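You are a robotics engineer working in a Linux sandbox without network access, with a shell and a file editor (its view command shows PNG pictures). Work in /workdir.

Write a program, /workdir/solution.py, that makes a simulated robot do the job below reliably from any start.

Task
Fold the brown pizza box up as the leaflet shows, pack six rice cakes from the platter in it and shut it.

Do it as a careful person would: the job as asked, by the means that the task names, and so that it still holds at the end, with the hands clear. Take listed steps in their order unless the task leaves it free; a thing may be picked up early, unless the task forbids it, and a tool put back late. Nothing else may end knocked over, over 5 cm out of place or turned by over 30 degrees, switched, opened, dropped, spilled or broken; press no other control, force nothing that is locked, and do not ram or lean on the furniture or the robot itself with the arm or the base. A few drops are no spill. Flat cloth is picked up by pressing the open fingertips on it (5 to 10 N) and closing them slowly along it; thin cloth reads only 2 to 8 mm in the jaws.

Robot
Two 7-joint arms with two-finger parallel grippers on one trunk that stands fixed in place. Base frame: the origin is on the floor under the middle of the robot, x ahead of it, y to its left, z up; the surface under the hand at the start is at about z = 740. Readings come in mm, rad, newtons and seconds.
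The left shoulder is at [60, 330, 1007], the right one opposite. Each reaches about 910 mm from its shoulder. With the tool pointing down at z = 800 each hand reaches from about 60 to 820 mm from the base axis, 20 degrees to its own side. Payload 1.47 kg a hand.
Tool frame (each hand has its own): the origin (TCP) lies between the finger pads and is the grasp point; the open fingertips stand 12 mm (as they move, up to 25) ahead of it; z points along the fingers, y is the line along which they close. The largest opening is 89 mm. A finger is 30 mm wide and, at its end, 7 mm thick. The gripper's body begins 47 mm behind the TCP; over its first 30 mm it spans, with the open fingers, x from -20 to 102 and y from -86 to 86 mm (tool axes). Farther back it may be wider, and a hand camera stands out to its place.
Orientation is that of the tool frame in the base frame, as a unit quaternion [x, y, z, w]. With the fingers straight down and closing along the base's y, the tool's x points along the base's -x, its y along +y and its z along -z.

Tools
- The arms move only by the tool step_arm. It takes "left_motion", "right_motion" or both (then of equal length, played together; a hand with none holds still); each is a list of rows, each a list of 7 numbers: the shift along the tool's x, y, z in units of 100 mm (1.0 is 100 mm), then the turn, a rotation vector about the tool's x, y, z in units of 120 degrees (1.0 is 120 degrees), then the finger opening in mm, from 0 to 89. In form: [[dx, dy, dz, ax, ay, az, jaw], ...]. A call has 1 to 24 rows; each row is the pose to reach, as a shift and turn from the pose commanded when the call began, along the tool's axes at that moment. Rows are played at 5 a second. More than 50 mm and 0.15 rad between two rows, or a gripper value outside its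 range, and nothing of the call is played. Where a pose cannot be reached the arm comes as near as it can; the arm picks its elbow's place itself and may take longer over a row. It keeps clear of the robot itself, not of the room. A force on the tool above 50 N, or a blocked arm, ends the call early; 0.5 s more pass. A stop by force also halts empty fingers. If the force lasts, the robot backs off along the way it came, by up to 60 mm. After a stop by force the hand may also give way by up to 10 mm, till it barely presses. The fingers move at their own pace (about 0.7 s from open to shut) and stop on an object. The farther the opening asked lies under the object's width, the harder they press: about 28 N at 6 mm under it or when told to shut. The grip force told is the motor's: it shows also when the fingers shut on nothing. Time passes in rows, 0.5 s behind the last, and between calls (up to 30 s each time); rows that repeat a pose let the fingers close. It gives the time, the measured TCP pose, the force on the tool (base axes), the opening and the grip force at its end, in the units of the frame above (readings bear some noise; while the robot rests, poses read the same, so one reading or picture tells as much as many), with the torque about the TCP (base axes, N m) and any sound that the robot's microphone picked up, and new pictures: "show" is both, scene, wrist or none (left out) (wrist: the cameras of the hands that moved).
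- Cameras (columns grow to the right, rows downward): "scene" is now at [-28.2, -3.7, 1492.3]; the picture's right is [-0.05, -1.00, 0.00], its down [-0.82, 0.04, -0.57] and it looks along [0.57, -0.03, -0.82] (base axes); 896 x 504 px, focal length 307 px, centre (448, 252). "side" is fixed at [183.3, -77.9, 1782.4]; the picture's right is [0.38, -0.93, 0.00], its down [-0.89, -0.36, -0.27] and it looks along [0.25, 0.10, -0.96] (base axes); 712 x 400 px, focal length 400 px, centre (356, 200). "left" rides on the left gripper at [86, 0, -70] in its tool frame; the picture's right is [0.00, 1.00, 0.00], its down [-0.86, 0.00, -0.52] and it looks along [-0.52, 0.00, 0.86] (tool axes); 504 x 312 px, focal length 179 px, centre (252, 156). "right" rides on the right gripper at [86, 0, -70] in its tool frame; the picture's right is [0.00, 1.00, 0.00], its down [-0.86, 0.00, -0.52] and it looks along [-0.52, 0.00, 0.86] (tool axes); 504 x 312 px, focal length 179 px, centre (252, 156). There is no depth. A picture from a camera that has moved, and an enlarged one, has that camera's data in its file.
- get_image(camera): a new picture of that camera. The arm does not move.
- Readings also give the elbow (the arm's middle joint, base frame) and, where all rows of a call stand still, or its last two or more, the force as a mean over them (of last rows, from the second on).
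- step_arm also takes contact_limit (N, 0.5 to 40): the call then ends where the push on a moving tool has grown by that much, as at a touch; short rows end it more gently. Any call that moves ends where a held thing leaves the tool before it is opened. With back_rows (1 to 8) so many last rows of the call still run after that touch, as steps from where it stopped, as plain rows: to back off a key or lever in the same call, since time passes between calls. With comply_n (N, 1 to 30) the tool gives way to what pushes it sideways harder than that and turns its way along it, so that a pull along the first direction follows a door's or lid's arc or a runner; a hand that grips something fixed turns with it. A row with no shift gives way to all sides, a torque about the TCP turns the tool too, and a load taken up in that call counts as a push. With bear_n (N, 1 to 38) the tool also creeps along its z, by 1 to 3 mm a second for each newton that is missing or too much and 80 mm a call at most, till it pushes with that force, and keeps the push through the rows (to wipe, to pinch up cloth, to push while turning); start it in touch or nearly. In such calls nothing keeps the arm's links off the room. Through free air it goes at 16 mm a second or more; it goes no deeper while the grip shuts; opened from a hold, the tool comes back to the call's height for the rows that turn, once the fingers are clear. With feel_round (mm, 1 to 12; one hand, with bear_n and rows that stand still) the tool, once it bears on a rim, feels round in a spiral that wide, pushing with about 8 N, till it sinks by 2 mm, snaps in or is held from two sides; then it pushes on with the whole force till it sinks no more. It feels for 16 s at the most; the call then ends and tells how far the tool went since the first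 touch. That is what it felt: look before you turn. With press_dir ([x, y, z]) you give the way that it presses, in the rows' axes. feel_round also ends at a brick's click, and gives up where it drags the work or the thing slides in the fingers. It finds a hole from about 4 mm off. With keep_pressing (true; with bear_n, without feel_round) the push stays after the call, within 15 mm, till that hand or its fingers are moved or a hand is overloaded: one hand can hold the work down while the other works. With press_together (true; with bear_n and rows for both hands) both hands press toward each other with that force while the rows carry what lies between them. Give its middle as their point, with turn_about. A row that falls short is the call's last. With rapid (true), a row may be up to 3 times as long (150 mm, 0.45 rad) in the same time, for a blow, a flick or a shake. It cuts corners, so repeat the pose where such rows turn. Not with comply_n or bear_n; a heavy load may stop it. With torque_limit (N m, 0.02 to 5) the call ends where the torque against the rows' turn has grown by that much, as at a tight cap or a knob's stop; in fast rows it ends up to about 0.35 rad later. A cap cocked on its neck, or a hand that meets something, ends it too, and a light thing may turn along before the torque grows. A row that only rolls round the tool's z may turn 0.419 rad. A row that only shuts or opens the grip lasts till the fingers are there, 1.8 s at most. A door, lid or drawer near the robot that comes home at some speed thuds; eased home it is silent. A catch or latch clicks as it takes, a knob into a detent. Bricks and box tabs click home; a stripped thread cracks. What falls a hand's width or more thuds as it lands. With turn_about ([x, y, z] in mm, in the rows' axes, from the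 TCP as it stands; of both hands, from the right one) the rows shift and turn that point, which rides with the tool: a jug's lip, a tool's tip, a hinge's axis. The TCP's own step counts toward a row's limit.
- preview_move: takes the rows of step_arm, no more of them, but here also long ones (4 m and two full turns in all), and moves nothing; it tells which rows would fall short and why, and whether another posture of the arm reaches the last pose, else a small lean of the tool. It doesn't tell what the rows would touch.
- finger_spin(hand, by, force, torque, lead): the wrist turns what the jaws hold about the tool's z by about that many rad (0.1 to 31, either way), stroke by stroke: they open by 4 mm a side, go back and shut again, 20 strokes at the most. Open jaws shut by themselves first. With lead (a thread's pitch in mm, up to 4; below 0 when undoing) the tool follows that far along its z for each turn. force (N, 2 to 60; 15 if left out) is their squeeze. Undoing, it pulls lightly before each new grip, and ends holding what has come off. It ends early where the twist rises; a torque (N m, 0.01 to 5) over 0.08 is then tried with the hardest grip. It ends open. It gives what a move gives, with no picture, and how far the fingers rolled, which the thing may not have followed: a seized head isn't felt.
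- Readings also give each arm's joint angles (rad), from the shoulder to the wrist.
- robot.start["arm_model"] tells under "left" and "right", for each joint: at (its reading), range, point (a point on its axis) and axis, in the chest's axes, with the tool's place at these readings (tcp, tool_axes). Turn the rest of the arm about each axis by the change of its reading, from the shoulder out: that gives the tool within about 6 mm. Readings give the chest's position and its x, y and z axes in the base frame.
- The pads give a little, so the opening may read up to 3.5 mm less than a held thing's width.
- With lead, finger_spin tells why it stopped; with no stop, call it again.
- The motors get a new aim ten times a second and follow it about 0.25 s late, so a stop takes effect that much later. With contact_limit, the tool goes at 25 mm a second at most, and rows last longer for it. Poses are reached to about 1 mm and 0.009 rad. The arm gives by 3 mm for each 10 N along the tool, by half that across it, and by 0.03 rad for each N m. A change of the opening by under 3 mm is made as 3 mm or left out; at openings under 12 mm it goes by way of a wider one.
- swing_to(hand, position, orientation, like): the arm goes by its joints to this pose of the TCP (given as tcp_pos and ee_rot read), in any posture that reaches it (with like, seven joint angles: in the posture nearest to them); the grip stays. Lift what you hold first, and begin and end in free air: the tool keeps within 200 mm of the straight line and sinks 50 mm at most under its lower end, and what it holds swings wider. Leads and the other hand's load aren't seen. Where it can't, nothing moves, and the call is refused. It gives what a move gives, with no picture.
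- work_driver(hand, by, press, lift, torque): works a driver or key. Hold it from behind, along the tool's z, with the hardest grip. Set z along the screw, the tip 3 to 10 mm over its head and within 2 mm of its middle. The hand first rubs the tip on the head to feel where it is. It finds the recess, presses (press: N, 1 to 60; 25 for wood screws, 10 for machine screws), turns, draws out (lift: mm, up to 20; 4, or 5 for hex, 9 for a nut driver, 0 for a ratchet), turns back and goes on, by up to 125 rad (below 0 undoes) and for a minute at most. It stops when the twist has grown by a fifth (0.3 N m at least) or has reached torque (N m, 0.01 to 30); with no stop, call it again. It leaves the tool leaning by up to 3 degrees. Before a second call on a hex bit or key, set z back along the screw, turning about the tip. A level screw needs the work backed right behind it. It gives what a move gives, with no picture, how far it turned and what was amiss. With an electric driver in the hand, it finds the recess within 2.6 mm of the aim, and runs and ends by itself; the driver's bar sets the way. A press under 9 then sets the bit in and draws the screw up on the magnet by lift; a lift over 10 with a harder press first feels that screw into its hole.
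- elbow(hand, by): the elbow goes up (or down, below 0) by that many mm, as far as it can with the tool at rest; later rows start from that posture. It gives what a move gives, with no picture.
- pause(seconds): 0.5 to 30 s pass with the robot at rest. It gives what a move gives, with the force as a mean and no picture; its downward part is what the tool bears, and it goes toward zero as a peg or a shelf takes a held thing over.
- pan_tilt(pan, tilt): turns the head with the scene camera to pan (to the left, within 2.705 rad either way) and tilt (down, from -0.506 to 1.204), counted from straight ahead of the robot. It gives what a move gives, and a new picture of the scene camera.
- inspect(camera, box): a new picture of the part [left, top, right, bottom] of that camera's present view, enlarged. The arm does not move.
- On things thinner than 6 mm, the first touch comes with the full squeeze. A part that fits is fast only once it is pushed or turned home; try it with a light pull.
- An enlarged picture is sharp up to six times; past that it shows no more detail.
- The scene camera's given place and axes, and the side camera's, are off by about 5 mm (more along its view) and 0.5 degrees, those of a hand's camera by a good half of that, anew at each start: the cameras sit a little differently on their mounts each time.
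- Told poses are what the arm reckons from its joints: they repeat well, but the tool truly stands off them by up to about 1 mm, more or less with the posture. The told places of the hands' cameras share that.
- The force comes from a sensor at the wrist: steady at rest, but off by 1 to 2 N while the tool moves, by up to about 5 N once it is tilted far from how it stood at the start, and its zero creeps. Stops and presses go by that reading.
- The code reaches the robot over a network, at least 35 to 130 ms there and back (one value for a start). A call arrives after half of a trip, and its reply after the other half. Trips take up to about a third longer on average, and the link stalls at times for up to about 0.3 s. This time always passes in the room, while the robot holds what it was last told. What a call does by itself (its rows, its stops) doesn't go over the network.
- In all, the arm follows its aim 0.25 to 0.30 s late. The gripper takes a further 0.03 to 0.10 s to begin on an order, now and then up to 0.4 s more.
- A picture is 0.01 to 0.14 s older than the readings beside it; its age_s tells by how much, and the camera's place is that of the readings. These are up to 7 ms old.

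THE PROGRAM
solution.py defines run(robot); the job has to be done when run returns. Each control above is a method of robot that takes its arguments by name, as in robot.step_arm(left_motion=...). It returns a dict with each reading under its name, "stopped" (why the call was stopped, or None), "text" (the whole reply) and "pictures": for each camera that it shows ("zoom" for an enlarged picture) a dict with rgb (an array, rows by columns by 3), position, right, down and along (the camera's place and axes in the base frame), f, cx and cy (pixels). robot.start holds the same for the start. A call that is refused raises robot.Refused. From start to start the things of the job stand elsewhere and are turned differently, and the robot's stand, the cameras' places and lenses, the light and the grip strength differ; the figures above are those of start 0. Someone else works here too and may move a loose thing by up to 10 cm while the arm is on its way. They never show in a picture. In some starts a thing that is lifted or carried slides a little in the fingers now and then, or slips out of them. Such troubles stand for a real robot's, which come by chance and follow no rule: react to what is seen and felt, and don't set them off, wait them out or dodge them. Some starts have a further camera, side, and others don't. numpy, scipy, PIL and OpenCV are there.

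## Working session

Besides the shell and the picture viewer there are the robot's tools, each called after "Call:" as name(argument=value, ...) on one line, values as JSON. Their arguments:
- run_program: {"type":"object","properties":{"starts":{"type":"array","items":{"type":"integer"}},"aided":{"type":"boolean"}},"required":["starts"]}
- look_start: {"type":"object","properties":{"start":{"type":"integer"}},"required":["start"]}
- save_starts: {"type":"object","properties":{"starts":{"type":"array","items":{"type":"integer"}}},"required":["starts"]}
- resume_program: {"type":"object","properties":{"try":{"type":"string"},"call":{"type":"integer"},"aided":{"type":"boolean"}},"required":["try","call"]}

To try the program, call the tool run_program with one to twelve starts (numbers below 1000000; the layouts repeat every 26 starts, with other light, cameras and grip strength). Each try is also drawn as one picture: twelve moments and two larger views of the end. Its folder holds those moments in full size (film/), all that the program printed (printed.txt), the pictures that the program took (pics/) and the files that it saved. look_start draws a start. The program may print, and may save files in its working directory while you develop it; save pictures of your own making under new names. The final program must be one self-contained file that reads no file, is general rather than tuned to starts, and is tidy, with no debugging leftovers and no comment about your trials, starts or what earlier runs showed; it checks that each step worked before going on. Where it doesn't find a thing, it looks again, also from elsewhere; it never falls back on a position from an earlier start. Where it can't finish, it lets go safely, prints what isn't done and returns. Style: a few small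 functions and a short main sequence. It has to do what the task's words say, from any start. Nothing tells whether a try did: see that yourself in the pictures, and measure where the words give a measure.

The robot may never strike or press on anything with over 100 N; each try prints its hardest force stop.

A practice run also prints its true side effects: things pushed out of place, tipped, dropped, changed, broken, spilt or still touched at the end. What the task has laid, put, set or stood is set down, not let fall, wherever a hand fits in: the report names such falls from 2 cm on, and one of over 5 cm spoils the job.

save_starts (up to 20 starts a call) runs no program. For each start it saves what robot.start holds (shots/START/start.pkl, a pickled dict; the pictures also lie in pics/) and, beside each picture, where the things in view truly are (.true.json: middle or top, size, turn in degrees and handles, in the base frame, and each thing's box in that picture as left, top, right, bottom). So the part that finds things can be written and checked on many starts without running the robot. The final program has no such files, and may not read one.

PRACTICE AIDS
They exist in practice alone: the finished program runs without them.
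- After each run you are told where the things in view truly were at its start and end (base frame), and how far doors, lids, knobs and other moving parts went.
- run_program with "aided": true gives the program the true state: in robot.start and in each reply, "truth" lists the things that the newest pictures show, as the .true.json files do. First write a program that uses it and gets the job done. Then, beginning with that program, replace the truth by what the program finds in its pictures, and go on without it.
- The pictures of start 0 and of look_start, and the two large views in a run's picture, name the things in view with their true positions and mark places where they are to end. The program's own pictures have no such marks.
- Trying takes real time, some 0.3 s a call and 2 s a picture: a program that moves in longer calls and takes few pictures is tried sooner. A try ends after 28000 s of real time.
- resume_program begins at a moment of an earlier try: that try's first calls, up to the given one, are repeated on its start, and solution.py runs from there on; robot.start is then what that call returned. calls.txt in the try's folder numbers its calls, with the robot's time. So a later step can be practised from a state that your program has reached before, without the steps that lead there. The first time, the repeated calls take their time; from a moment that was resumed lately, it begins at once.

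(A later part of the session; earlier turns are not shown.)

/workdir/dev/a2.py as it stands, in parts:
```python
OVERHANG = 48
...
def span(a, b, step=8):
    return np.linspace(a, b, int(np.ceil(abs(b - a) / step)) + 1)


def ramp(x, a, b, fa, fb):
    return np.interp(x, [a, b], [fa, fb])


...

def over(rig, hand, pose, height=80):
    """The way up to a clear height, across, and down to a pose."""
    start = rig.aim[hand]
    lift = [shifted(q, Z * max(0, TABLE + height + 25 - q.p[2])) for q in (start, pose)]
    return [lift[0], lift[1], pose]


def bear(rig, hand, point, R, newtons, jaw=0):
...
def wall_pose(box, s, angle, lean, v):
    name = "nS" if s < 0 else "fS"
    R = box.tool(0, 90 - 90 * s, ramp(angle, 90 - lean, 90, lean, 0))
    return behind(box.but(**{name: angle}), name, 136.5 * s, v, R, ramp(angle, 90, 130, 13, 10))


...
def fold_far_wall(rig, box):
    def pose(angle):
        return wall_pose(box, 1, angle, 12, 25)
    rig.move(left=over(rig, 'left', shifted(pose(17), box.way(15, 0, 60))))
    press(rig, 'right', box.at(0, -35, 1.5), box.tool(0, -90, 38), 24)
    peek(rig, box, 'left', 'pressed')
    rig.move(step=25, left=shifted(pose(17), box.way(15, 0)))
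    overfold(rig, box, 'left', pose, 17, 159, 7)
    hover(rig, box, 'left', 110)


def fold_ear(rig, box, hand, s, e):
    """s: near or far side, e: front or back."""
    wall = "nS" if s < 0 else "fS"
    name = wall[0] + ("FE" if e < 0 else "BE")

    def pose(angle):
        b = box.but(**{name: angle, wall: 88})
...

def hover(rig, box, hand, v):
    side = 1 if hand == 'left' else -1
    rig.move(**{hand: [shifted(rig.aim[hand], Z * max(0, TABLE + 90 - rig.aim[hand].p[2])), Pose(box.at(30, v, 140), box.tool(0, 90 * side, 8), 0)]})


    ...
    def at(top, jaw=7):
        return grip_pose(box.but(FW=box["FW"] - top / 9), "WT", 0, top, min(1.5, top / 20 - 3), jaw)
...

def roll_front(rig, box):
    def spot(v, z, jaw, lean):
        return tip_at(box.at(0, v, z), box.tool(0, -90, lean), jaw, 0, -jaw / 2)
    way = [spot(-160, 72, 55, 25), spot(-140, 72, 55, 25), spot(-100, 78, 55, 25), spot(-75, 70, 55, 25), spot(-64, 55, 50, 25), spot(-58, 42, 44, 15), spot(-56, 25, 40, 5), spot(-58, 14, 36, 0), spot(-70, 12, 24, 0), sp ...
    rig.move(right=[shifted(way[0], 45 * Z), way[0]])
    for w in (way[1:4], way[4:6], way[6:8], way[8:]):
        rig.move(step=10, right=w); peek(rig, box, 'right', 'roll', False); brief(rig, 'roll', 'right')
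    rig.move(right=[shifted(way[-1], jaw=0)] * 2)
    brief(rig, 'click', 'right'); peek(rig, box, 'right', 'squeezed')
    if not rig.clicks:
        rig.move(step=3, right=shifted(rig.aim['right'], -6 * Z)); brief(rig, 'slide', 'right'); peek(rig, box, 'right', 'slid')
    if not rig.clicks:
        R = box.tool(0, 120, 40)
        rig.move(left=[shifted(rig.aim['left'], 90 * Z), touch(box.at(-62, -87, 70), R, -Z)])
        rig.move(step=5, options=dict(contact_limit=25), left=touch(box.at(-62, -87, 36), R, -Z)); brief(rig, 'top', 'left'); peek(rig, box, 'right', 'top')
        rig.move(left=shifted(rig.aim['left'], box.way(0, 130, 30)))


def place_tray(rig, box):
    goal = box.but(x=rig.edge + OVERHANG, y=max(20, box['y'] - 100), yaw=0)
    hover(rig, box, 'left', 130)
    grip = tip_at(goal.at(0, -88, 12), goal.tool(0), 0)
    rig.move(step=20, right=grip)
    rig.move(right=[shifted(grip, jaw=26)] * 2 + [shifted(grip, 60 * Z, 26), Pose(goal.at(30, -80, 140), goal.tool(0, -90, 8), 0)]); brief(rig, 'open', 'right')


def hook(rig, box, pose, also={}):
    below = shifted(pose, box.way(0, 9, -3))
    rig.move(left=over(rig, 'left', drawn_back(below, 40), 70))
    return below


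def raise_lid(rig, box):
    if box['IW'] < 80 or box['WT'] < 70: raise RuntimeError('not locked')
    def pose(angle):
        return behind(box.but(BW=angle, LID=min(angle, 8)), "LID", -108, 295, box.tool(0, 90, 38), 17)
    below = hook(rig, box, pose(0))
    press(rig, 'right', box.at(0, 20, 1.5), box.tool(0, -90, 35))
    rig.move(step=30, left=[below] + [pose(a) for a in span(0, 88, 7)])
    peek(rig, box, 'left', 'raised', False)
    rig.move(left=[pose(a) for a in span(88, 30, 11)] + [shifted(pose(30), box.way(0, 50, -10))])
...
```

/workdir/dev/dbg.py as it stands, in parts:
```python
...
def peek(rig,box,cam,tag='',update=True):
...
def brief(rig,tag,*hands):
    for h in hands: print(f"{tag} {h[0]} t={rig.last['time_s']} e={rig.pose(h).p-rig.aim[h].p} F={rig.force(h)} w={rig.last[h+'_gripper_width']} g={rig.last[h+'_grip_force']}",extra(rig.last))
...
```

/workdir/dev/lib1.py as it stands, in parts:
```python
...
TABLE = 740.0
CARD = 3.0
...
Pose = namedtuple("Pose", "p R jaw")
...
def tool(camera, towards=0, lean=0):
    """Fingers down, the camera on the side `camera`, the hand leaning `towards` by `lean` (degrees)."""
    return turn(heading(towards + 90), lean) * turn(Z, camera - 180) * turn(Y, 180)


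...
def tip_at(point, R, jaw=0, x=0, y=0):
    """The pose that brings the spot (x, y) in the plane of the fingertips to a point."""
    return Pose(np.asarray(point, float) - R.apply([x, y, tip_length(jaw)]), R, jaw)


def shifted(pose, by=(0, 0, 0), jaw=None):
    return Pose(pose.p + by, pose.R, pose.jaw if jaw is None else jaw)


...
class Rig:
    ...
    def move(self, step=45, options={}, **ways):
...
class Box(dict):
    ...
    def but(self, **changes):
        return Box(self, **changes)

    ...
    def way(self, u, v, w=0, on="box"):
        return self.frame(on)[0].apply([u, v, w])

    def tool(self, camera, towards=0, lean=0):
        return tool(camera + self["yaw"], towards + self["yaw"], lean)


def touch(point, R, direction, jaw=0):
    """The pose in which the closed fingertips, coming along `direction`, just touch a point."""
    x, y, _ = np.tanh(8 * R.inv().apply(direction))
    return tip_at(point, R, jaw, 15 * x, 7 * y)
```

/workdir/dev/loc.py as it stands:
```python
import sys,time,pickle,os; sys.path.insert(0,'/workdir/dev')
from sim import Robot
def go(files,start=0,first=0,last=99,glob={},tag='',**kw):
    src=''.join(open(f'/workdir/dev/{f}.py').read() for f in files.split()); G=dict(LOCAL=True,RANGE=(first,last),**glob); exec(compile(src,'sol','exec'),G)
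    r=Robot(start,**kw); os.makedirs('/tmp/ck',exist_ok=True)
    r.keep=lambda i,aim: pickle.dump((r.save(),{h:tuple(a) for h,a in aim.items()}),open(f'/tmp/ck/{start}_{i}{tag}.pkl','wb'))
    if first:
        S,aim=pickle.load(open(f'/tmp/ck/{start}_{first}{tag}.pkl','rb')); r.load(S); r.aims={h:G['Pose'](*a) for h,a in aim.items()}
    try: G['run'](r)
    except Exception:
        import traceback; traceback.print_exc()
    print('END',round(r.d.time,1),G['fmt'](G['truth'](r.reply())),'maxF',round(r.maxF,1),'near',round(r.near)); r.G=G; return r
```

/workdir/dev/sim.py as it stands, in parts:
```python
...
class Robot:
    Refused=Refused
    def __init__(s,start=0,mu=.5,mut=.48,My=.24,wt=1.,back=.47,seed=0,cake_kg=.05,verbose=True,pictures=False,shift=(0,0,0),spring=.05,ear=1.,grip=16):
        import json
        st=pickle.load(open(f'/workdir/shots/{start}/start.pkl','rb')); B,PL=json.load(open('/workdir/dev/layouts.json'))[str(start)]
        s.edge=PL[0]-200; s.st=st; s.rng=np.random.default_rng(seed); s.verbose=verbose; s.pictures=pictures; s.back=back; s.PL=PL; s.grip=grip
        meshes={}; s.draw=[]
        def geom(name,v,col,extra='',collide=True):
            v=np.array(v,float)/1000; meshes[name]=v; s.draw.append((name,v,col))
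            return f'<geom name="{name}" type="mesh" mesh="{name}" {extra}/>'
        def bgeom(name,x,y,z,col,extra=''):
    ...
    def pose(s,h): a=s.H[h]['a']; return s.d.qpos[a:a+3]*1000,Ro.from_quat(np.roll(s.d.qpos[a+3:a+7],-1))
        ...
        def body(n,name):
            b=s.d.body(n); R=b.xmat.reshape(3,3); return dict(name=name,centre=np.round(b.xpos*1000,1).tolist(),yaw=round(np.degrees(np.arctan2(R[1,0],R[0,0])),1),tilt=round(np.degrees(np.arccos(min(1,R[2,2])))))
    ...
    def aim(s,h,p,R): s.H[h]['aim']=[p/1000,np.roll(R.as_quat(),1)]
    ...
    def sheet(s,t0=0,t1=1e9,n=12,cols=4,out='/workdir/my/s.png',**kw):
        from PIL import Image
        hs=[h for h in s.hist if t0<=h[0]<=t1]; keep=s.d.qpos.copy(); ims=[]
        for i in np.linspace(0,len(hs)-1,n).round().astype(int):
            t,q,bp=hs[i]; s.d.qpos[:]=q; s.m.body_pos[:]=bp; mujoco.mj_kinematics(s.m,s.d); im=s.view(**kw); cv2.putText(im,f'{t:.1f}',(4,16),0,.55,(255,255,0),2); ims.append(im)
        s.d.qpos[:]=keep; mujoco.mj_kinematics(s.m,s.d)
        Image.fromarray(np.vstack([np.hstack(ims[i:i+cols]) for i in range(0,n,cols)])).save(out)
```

```bash
cd /workdir/dev && sed -i 's/spring=.05,ear=1.,/spring=.05,ear=2.5,/' sim.py && cp a2.py a3.py && python3 - <<'E'
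s=open('a3.py').read()
def rep(a,b):
    global s
    assert a in s,a
    s=s.replace(a,b)
rep('''def over(rig, hand''','''def off_table(pose, gap=1.2):
    lowest = min((pose.p + pose.R.apply([x, y, 24.2]))[2] for x in (-15, 15) for y in (-7, 7))
    return shifted(pose, Z * max(0, TABLE + gap - lowest))


def over(rig, hand''')
rep('''        return wall_pose(box, 1, angle, 12, 25)
''','''        return off_table(wall_pose(box, 1, angle, 12, 25))
''')
rep('''    rig.move(step=25, left=shifted(pose(17), box.way(15, 0)))
''','''    start = shifted(pose(17), box.way(15, 0))
    rig.move(step=25, left=[shifted(start, Z * z) for z in (14, 6, 2, 0)])
''')
a=s.index("    def pose(angle):\n        b = box.but(**{name: angle, wall: 88})"); b=s.index("def hover(")
s=s[:a]+'''    def pose(angle):
        b = box.but(**{name: angle, wall: 88})
        return touch(b.at(93 * s, (137 - e) * e, -CARD / 2, name), box.tool(0), b.way(0, 0, 1, name))
    rig.move(**{hand: over(rig, hand, shifted(pose(-42), 12 * Z), 65)})
    for a, b in ((-42, 15), (15, 90), (90, 140), (140, EAR)) if SPLIT else ((-42, EAR),):
        rig.move(step=24, **{hand: [pose(a) for a in span(a, b, 15)]}); brief(rig, f'ear {b}', hand)
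        if SPLIT: peek(rig, box, hand, 'cake', False)
    rig.move(step=24, **{hand: [pose(EAR)] * 2 + [pose(a) for a in span(EAR, 70, 22)] + [shifted(pose(70), 25 * Z), shifted(pose(70), 75 * Z)]})
    peek(rig, box, hand, 'ear')


EAR = 169
SPLIT = True


'''+s[b:]
a=s.index("def roll_front"); b=s.index("def hook(")
s=s[:a]+'''def roll_front(rig, box):
    outer, inner = box.tool(0, -90, 40), box.tool(0, 90, 40)

    def ridge(wall, top):
        b = box.but(FW=wall, WT=top, IW=0)
        return touch(b.at(0, -148.5 - ramp(top, 60, 90, 12, 0), -CARD / 2, "IW"), outer, b.way(0, 0, 1, "IW"))

    def tuck(angle):
        b = box.but(FW=90, WT=90, IW=angle)
        return touch(b.at(0, -148.5 - ramp(angle, 0, 90, 36, 38), -CARD / 2, "IW"), inner, b.way(0, 0, 1, "IW"))
    rig.move(right=over(rig, 'right', ridge(24, 45), 90))
    rig.move(step=14, right=[ridge(a, 45) for a in span(24, 80)] + [ridge(86, 55), ridge(90, 65), ridge(90, 78), ridge(90, 86)]); brief(rig, 'over', 'right')
    peek(rig, box, 'right', 'over', False)
    bear(rig, 'right', box.at(0, -86, 51.5), outer, 20)
    peek(rig, box, 'right', 'ridge', False)
    rig.move(step=25, left=[shifted(rig.aim['left'], 15 * Z), shifted(rig.aim['left'], 90 * Z), shifted(tuck(0), 35 * Z)])
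    peek(rig, box, 'left', 'let go')
    for a, b in ((-10, 45), (45, 75), (75, 84), (84, 90)):
        rig.move(step=8, left=[tuck(a) for a in span(a, b)]); brief(rig, f'tuck {b}', 'left', 'right'); peek(rig, box, 'left', 'tuck', False)
    for k in range(4):
        if rig.clicks: break
        rig.move(step=2, left=shifted(rig.aim['left'], box.way(0, -3))); brief(rig, 'more', 'left', 'right'); peek(rig, box, 'left', 'more', False)
    rig.move(step=30, left=[shifted(tuck(90), box.way(0, 25, 5)), shifted(tuck(90), box.way(0, 70, 80))])
    rig.move(step=15, right=shifted(rig.aim['right'], 25 * Z))
    hover(rig, box, 'left', 130)
    hover(rig, box, 'right', -110)


def place_tray(rig, box):
    if box['IW'] < 80 or box['WT'] < 70: raise RuntimeError('not locked')
    goal = box.but(x=rig.edge + OVERHANG, y=max(20, box['y'] - 100), yaw=0)

    def grip(b, z, jaw):
        return tip_at(b.at(0, -88, z), b.tool(0), jaw)
    rig.move(right=over(rig, 'right', grip(box, 15, 36), 60))
    rig.move(right=[grip(box, 15, 0)] * 2); brief(rig, 'pinch', 'right')
    rig.move(step=20, right=grip(goal, 15, 0))
    rig.move(right=[grip(goal, 15, 26)] * 2 + [grip(goal, 75, 26), Pose(goal.at(30, -80, 140), goal.tool(0, -90, 8), 0)]); brief(rig, 'open', 'right')


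'''+s[b:]
open('a3.py','w').write(s)
E
sed -i 's/^def raise_lid(rig, box):\n    if box.*//' a3.py; python3 -c "
from loc import *
r=go('lib1 dbg a3 main1',17,0,11)
r.sheet(r.d.time-34,r.d.time-10,12,4,az=180,el=8,dist=650,at=r.d.body('box').xpos*1000+[0,-30,60],size=(400,330))
" 2>&1 | cut -c1-170 | grep -v "^ *File\|^    \|cake t" | sed -n '/== 3/,$p'
```

```text
   == 3 fold_near_wall t=46.2: x=409 y=67 yaw=0.5 nS=82 fS=19
press right [ 0.  -0.8 27.5]
   pressed t=51.8: x=409 y=67 yaw=0.5 nS=82 fS=19
   held t=64.6: x=405 y=66 yaw=0.9 nS=82 fS=137 fFE=-6 fBE=-6
max l t=64.6 e=[ 7.5  0.2 10.3] F=[18.8  0.5 25.7] w=-0.3 g=16 
   == 4 fold_far_wall t=68.4: x=405 y=66 yaw=1.0 nS=82 fS=83
ear 15 l t=71.8 e=[ 1.4 -0.3 -0.1] F=[ 3.2 -0.7 -0.4] w=-0.3 g=16 
ear 90 l t=73.6 e=[ 0.8  2.  -0.1] F=[ 1.6  4.6 -0.3] w=-0.3 g=16 
ear 140 l t=75.2 e=[-0.7  1.3  0.4] F=[-1.6  3.   0.9] w=-0.3 g=16 
ear 169 l t=76.5 e=[-1.2  0.8  0.4] F=[-2.7  1.9  1.1] w=-0.3 g=16 
   ear t=79.9: x=415 y=65 yaw=-5.6 nS=82 fS=76 fBE=78
ear 15 l t=83.5 e=[-1.5 -0.2 -0.1] F=[-3.4 -0.4 -0.3] w=-0.3 g=16 
ear 90 l t=85.4 e=[-0.6  2.  -0.1] F=[-1.2  4.6 -0.2] w=-0.3 g=16 
ear 140 l t=87.0 e=[0.9 1.1 0.4] F=[2.  2.5 0.8] w=-0.3 g=16 
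ear 169 l t=88.2 e=[1.3 0.6 0.2] F=[2.9 1.4 0.6] w=-0.3 g=16 
   ear t=91.7: x=404 y=66 yaw=1.2 nS=75 fS=76 nBE=80 fBE=78
   == 5 back_ears t=92.9: x=405 y=66 yaw=1.2 nS=75 fS=76 nBE=80 fBE=78
press left [-0.   0.7 25.3]
   held t=98.1: x=405 y=66 yaw=1.2 nS=75 fS=76 nBE=80 fBE=78
ear 15 r t=101.5 e=[1.4 0.3 0. ] F=[ 3.1  0.8 -0.1] w=-0.3 g=16 
ear 90 r t=103.3 e=[ 0.7 -1.7  0.3] F=[ 1.4 -3.7  0.5] w=-0.3 g=16 
ear 140 r t=105.0 e=[-0.6 -1.3  0.2] F=[-1.2 -3.   0.6] w=-0.3 g=16 
ear 169 r t=106.2 e=[-1.3 -1.  -0.1] F=[-2.9 -2.4 -0.3] w=-0.3 g=16 
  [sim 108.1] rightl0 touches fFE 2.4 N
  [sim 108.3] leftcam touches fBE 0.6 N
   ear t=109.6: x=405 y=66 yaw=1.2 nS=75 fS=29 fFE=85 nBE=80 fBE=84
  [sim 111.2] leftcam touches fBE 0.8 N
ear 15 r t=113.4 e=[-1.4  0.3  0. ] F=[-3.1  0.7 -0.1] w=-0.3 g=16 
  [sim 114.2] leftcam touches fBE 0.7 N
ear 90 r t=115.3 e=[-0.7 -1.7  0.3] F=[-1.3 -3.8  0.6] w=-0.3 g=16 
ear 140 r t=116.9 e=[ 0.6 -1.2  0.2] F=[ 1.3 -2.9  0.6] w=-0.3 g=16 
  [sim 117.3] leftcam touches fBE 0.5 N
ear 169 r t=118.2 e=[ 1.4 -1.  -0.1] F=[ 3.  -2.2 -0.3] w=-0.3 g=16 
  [sim 120.1] rightl0 touches nFE 2.1 N
  [sim 120.1] leftcam touches fBE 0.5 N
   ear t=121.6: x=405 y=66 yaw=1.1 nS=35 fS=32 nFE=85 fFE=85 nBE=80 fBE=84
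   == 6 front_ears t=123.0: x=405 y=66 yaw=1.1 nS=35 fS=32 nFE=85 fFE=85 nBE=80 fBE=84
  [sim 123.4] leftcam touches fBE 0.4 N
  [sim 126.1] leftcam touches fBE 0.5 N
   raised t=128.8: x=411 y=67 yaw=4.2 nS=35 fS=32 nFE=93 fFE=93 nBE=80 fBE=89 FW=92 WT=3 IW=2
  [sim 129.2] leftcam touches fBE 2.1 N
   == 7 raise_front t=132.4: x=410 y=67 yaw=4.3 nS=35 fS=33 nFE=85 fFE=85 nBE=80 fBE=90 FW=43
  [sim 132.8] leftcam touches fBE 0.8 N
  [sim 135.1] leftcam touches fBE 0.7 N
  [sim 137.6] right fingers curl [0, 11]
  [sim 138.0] leftcam touches fBE 0.7 N
  [sim 139.4] hands 0 mm apart: lefto1 rightbody
   max t=139.9: x=410 y=67 yaw=4.2 nS=35 fS=34 nFE=85 fFE=85 nBE=80 fBE=90 FW=32 WT=83 IW=11
max r t=139.9 e=[-0.   0.1  3.1] F=[-0.  -0.5  8.1] w=7.7 g=4.0 
  [sim 140.7] right fingers curl [0, 11]
  [sim 141.1] leftcam touches fBE 0.7 N
   == 8 crease_front t=142.8: x=410 y=67 yaw=4.2 nS=35 fS=34 nFE=85 fFE=85 nBE=80 fBE=89 FW=39 WT=42
  [sim 144.2] leftcam touches fBE 0.7 N
  [sim 147.1] leftcam touches fBE 0.8 N
over r t=148.2 e=[ 0.1 -1.5  5.9] F=[ 0.3 -4.  14.4] w=-0.3 g=16 
   over t=148.2: x=410 y=67 yaw=4.2 nS=33 fS=34 nFE=109 fFE=110 nBE=80 fBE=90 FW=89 WT=56
press right [-0.1  0.5 16.6]
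   ridge t=149.5: x=410 y=67 yaw=4.2 nS=31 fS=33 nFE=113 fFE=114 nBE=80 fBE=90 FW=87 WT=69 IW=-2
   let go t=151.7: x=410 y=67 yaw=4.2 nS=30 fS=32 nFE=112 fFE=113 nBE=80 fBE=78 FW=88 WT=66 IW=-2
  [sim 152.5] hands 18 mm apart: leftt1 rightc0
  [sim 153.1] hands 17 mm apart: leftt1 rightt0
tuck 45 l t=154.8 e=[-0.   0.9  3.8] F=[0.1 2.3 9.1] w=-0.3 g=16 
tuck 45 r t=154.8 e=[ 0.2 -1.6  5.8] F=[ 0.2 -4.2 14.5] w=-0.3 g=16 
   tuck t=154.8: x=410 y=67 yaw=4.2 nS=31 fS=31 nFE=154 fFE=154 nBE=80 fBE=78 FW=85 WT=117 IW=12
tuck 75 l t=156.4 e=[-0.1  1.7  1.2] F=[-0.3  4.3  2.9] w=-0.3 g=16 
tuck 75 r t=156.4 e=[ 0.2 -2.4  5.7] F=[ 0.4 -5.8 14.2] w=-0.3 g=16 
   tuck t=156.4: x=410 y=68 yaw=4.2 nS=7 fS=7 nFE=83 fFE=83 nBE=80 fBE=78 FW=83 WT=143 IW=12
  [sim 156.7] hands 0 mm apart: lefto1 righto0
tuck 84 l t=157.6 e=[-0.3  2.9  0.9] F=[-0.5  7.1  2.1] w=-0.3 g=16 
tuck 84 r t=157.6 e=[ 0.3 -3.   5.7] F=[ 0.6 -7.5 14.2] w=-0.3 g=16 
   tuck t=157.6: x=410 y=68 yaw=4.2 nS=8 fS=8 nFE=82 fFE=82 nBE=80 fBE=78 FW=82 WT=150 IW=12
tuck 90 l t=158.7 e=[-0.3  5.2  1.7] F=[-0.9 12.8  4.3] w=-0.3 g=16 
tuck 90 r t=158.7 e=[ 0.4 -4.3  5.5] F=[  0.8 -10.8  13.7] w=-0.3 g=16 
   tuck t=158.7: x=410 y=67 yaw=4.2 nS=8 fS=8 nFE=81 fFE=81 nBE=80 fBE=78 FW=80 WT=151 IW=11
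  [sim 159.0] hands 13 mm apart: lefte1 rightc0
more l t=159.7 e=[-0.5  6.7  2.3] F=[-1.2 16.5  5.7] w=-0.3 g=16 
more r t=159.7 e=[ 0.4 -5.5  5.4] F=[  1.  -13.7  13.4] w=-0.3 g=16 
   more t=159.7: x=410 y=67 yaw=4.2 nS=8 fS=8 nFE=81 fFE=81 nBE=80 fBE=78 FW=79 WT=153 IW=11
more l t=160.8 e=[-0.6  8.2  2.9] F=[-1.5 20.1  7.3] w=-0.3 g=16 
more r t=160.8 e=[ 0.5 -6.6  5.3] F=[  1.2 -16.5  13.3] w=-0.3 g=16 
   more t=160.8: x=410 y=67 yaw=4.2 nS=11 fS=11 nFE=85 fFE=86 nBE=80 fBE=78 FW=77 WT=154 IW=10
more l t=161.8 e=[-0.7  9.6  3.6] F=[-1.7 23.7  9. ] w=-0.3 g=16 
more r t=161.8 e=[ 0.6 -7.6  5.4] F=[  1.4 -19.   13.4] w=-0.3 g=16.0 
   more t=161.8: x=410 y=67 yaw=4.2 nS=12 fS=12 nFE=85 fFE=85 nBE=80 fBE=78 FW=76 WT=155 IW=10
  [sim 162.1] hands 0 mm apart: lefte1 rightt0
more l t=162.8 e=[-0.   0.9  1.6] F=[-0.2  2.3  3.8] w=-0.3 g=16 
more r t=162.8 e=[-0.  0. -0.] F=[0. 0. 0.] w=-0.3 g=16 
   more t=162.8: x=411 y=59 yaw=4.2 nS=14 fS=14 nFE=85 fFE=85 nBE=80 fBE=78 FW=49 WT=156 IW=12
   == 9 roll_front t=168.6: x=411 y=58 yaw=4.2 nS=14 fS=14 nFE=85 fFE=85 nBE=80 fBE=78 FW=46 WT=82
Traceback (most recent call last):
RuntimeError: not locked
END 168.6 x=411 y=58 yaw=4.2 nS=14 fS=14 nFE=85 fFE=85 nBE=80 fBE=78 FW=46 WT=82 maxF 36.4 near 0
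```

View /workdir/my/s.png

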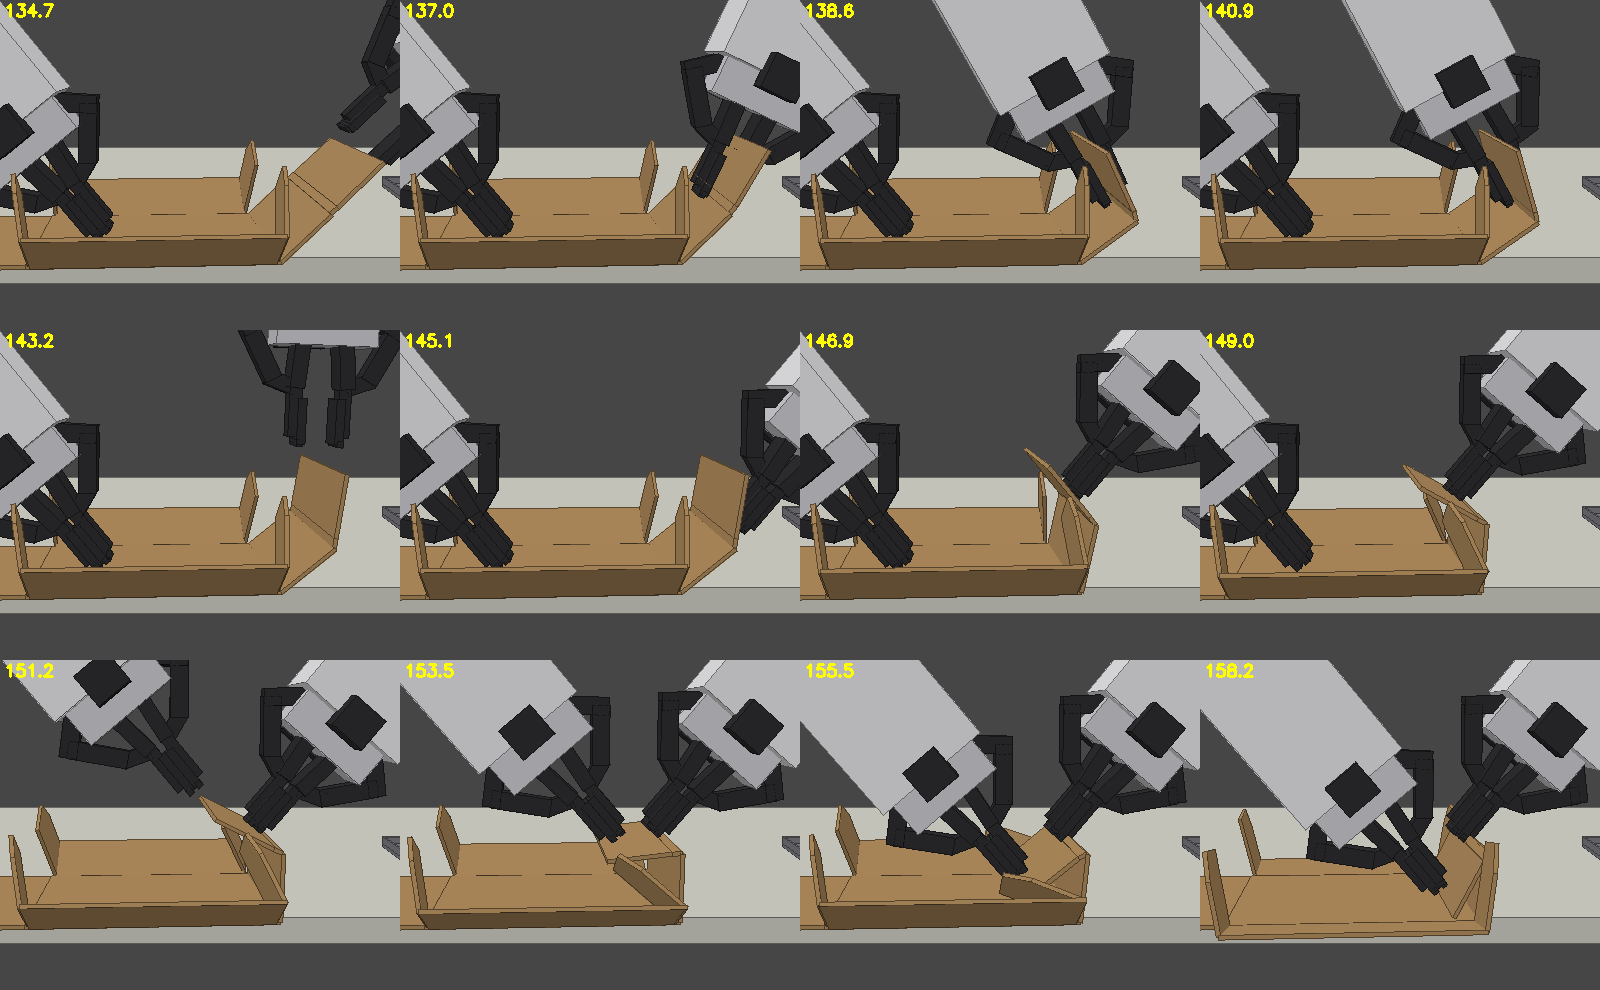

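```bash
cd /workdir; ls; ls dev; cat dev/lib1.py
```

```text
dev
my
pics
pr.sh
runs
sheet.py
shots
solution.py
start0
a1.py
a2.py
a3.py
dbg.py
e1.py
e2.py
e3.py
e4.py
e5.py
e6.py
e7.py
e8.py
layouts.json
lib0.py
lib1.py
loc.py
main1.py
mc.py
sim.py
sim_old.py
t0.py
tools.py
x1.py
import re
from collections import namedtuple
import cv2
import numpy as np
from scipy.spatial.transform import Rotation

X, Y, Z = np.eye(3)
HANDS = ("left", "right")
TABLE = 740.0
CARD = 3.0
SHOULDER = {"left": np.array([60.0, 330, 1007]), "right": np.array([60.0, -330, 1007])}
Pose = namedtuple("Pose", "p R jaw")


def vec(*values):
    return np.array(values, float)


def turn(axis, degrees):
    return Rotation.from_rotvec(np.asarray(axis, float) * np.radians(degrees))


def heading(degrees):
    return turn(Z, degrees).apply(X)


def tool(camera, towards=0, lean=0):
    """Fingers down, the camera on the side `camera`, the hand leaning `towards` by `lean` (degrees)."""
    return turn(heading(towards + 90), lean) * turn(Z, camera - 180) * turn(Y, 180)


def tip_length(jaw):
    return np.interp(jaw, [0, 15, 30, 45, 60, 75, 89], [24.2, 24.9, 24.8, 23.4, 20.7, 17, 12.1])


def tip_at(point, R, jaw=0, x=0, y=0):
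    """The pose that brings the spot (x, y) in the plane of the fingertips to a point."""
    return Pose(np.asarray(point, float) - R.apply([x, y, tip_length(jaw)]), R, jaw)


def shifted(pose, by=(0, 0, 0), jaw=None):
    return Pose(pose.p + by, pose.R, pose.jaw if jaw is None else jaw)


def between(a, b, step):
    spin = (a.R.inv() * b.R).as_rotvec()
    n = max(1, int(np.ceil(max(np.linalg.norm(b.p - a.p) / step, np.linalg.norm(spin) / 0.145))))
    return [Pose(a.p + (b.p - a.p) * k / n, a.R * Rotation.from_rotvec(spin * k / n), b.jaw) for k in range(1, n + 1)]


def within_reach(hand, pose):
    """Leans the hand about its fingertips, as far as its wrist is too near to the shoulder."""
    along = pose.R.apply(Z)
    arm = pose.p - 247 * along - SHOULDER[hand]
    lean = turn(np.cross(Z, arm) / np.hypot(*arm[:2]), np.degrees(max(0, 245 - np.linalg.norm(arm)) / 260))
    return Pose(pose.p + 24 * (along - lean.apply(along)), lean * pose.R, pose.jaw)


class Rig:
    def __init__(self, robot):
        self.robot, self.last, self.clicks = robot, robot.start, 0
        self.aim = {hand: self.pose(hand) for hand in HANDS}

    def pose(self, hand):
        r = self.last
        return Pose(vec(*r[hand + "_tcp_pos"]), Rotation.from_quat(r[hand + "_ee_rot"]), min(89, max(0, r[hand + "_gripper_width"])))

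    def force(self, hand):
        return vec(*self.last[hand + "_wrist_force"])

    def move(self, step=45, options={}, **ways):
        paths = {}
        for hand, way in ways.items():
            way = [self.aim[hand]] + [within_reach(hand, pose) for pose in ([way] if isinstance(way, Pose) else way)]
            paths[hand] = [pose for a, b in zip(way, way[1:]) for pose in between(a, b, step)]
        length = max(map(len, paths.values()))
        paths = {hand: path + path[-1:] * (length - len(path)) for hand, path in paths.items()}
        done = 0
        while done < length:
            rows = {}
            for hand, path in paths.items():
                p, back = self.aim[hand].p, self.aim[hand].R.inv()
                part = path[done:done + 24]
                rows[hand + "_motion"] = [[*back.apply(q.p - p) / 100, *(back * q.R).as_rotvec() / np.radians(120), float(q.jaw)] for q in part]
                self.aim[hand] = part[-1]
            self.last = self.robot.step_arm(**rows, **options)
            stopped = self.last["stopped"]
            self.clicks += "click" in self.last["text"]
            if "sound" in self.last["text"] or "click" in self.last["text"]: print('SOUND', self.last["time_s"], extra(self.last))
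            short = [hand for hand in paths if np.linalg.norm(self.pose(hand).p - self.aim[hand].p) > 4 + 0.8 * np.linalg.norm(self.force(hand))]
            if stopped or short:
                print('SHORT/STOP', short, stopped, [self.pose(h).p - self.aim[h].p for h in paths], extra(self.last))
                if stopped and ("passed its limit" in stopped or "force on" in stopped): raise RuntimeError(stopped)
                for hand in paths:
                    self.aim[hand] = self.pose(hand)._replace(jaw=self.aim[hand].jaw)
                if stopped and "left the tool" in stopped:
                    done = min(length - 1, done + int(re.search(r"row (\d+)", stopped)[1]))
                    return self.move(50, options, **{hand: path[done:] for hand, path in paths.items()})
                return False
            done += 24
        return True

    def swing(self, hand, pose):
        side = 1 if hand == "left" else -1
        bearing = np.arctan2(pose.p[1] - 330 * side, pose.p[0] - 60)
        camera = turn(Z, -np.degrees(bearing)).apply(pose.R.apply(X))
        like = [-side * bearing, 0, 0, 1.7, 0, 1.4, np.arctan2(camera[1], camera[0])]
        self.last = self.robot.swing_to(hand=hand, position=pose.p.tolist(), orientation=pose.R.as_quat().tolist(), like=[float(q) for q in like])
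        self.aim[hand] = pose._replace(jaw=self.aim[hand].jaw)


def mirrored(outline):
    return [(-u, v) for u, v in outline]


def both(outline):
    return outline + mirrored(outline)[::-1]


SIDE = [(86.5, -88), (136.5, -88), (136.5, 88), (86.5, 88)]
FRONT_EAR = [(89.5, -88), (134, -88), (134, -127), (124, -147), (89.5, -147)]
BACK_EAR = [(89.5, 88), (134, 88), (134, 124), (124, 144), (89.5, 144)]
WING = [(82, 147.5), (90.5, 149.7), (98.5, 155.5), (107.5, 165.7), (116, 179), (124, 192), (124, 289), (82, 305)]
Panel = namedtuple("Panel", "parent pivot axis outline")
PANELS = {
    "box": Panel(None, None, None, both([(86.5, -91.5), (86.5, 91.5)])),
    "nS": Panel("box", -86.5 * X, Y, mirrored(SIDE)),
    "fS": Panel("box", 86.5 * X, -Y, SIDE),
    "nFE": Panel("nS", -88 * Y, -X, mirrored(FRONT_EAR)),
    "fFE": Panel("fS", -88 * Y, -X, FRONT_EAR),
    "nBE": Panel("nS", 88 * Y, X, mirrored(BACK_EAR)),
    "fBE": Panel("fS", 88 * Y, X, BACK_EAR),
    "FW": Panel("box", -91.5 * Y, -X, both([(87, -91.5), (87, -141.5)])),
    "WT": Panel("FW", -141.5 * Y, -X, both([(83, -141.5), (83, -148.5)])),
    "IW": Panel("WT", -148.5 * Y, -X, both([(83, -148.5), (81, -195.5)])),
    "BW": Panel("box", 91.5 * Y, X, both([(86.5, 91.5), (86.5, 141.5)])),
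    "LID": Panel("BW", 141.5 * Y, X, both([(82, 141.5), (82, 314)])),
    "nW": Panel("LID", -82 * X, Y, mirrored(WING)),
    "fW": Panel("LID", 82 * X, -Y, WING),
    "FL": Panel("LID", 314 * Y, X, both([(77, 314), (65.5, 354)])),
}


class Box(dict):
    """x, y, yaw of the floor and the angle of each crease."""

    def but(self, **changes):
        return Box(self, **changes)

    def frame(self, name):
        panel = PANELS[name]
        if panel.parent is None:
            return turn(Z, self["yaw"]), vec(self["x"], self["y"], TABLE + CARD / 2)
        R, t = self.frame(panel.parent)
        fold = turn(panel.axis, self.get(name, 0))
        return R * fold, t + R.apply(panel.pivot - fold.apply(panel.pivot))

    def at(self, u, v, w=0, on="box"):
        R, t = self.frame(on)
        return R.apply([u, v, w]) + t

    def way(self, u, v, w=0, on="box"):
        return self.frame(on)[0].apply([u, v, w])

    def tool(self, camera, towards=0, lean=0):
        return tool(camera + self["yaw"], towards + self["yaw"], lean)


def touch(point, R, direction, jaw=0):
    """The pose in which the closed fingertips, coming along `direction`, just touch a point."""
    x, y, _ = np.tanh(8 * R.inv().apply(direction))
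    return tip_at(point, R, jaw, 15 * x, 7 * y)
```

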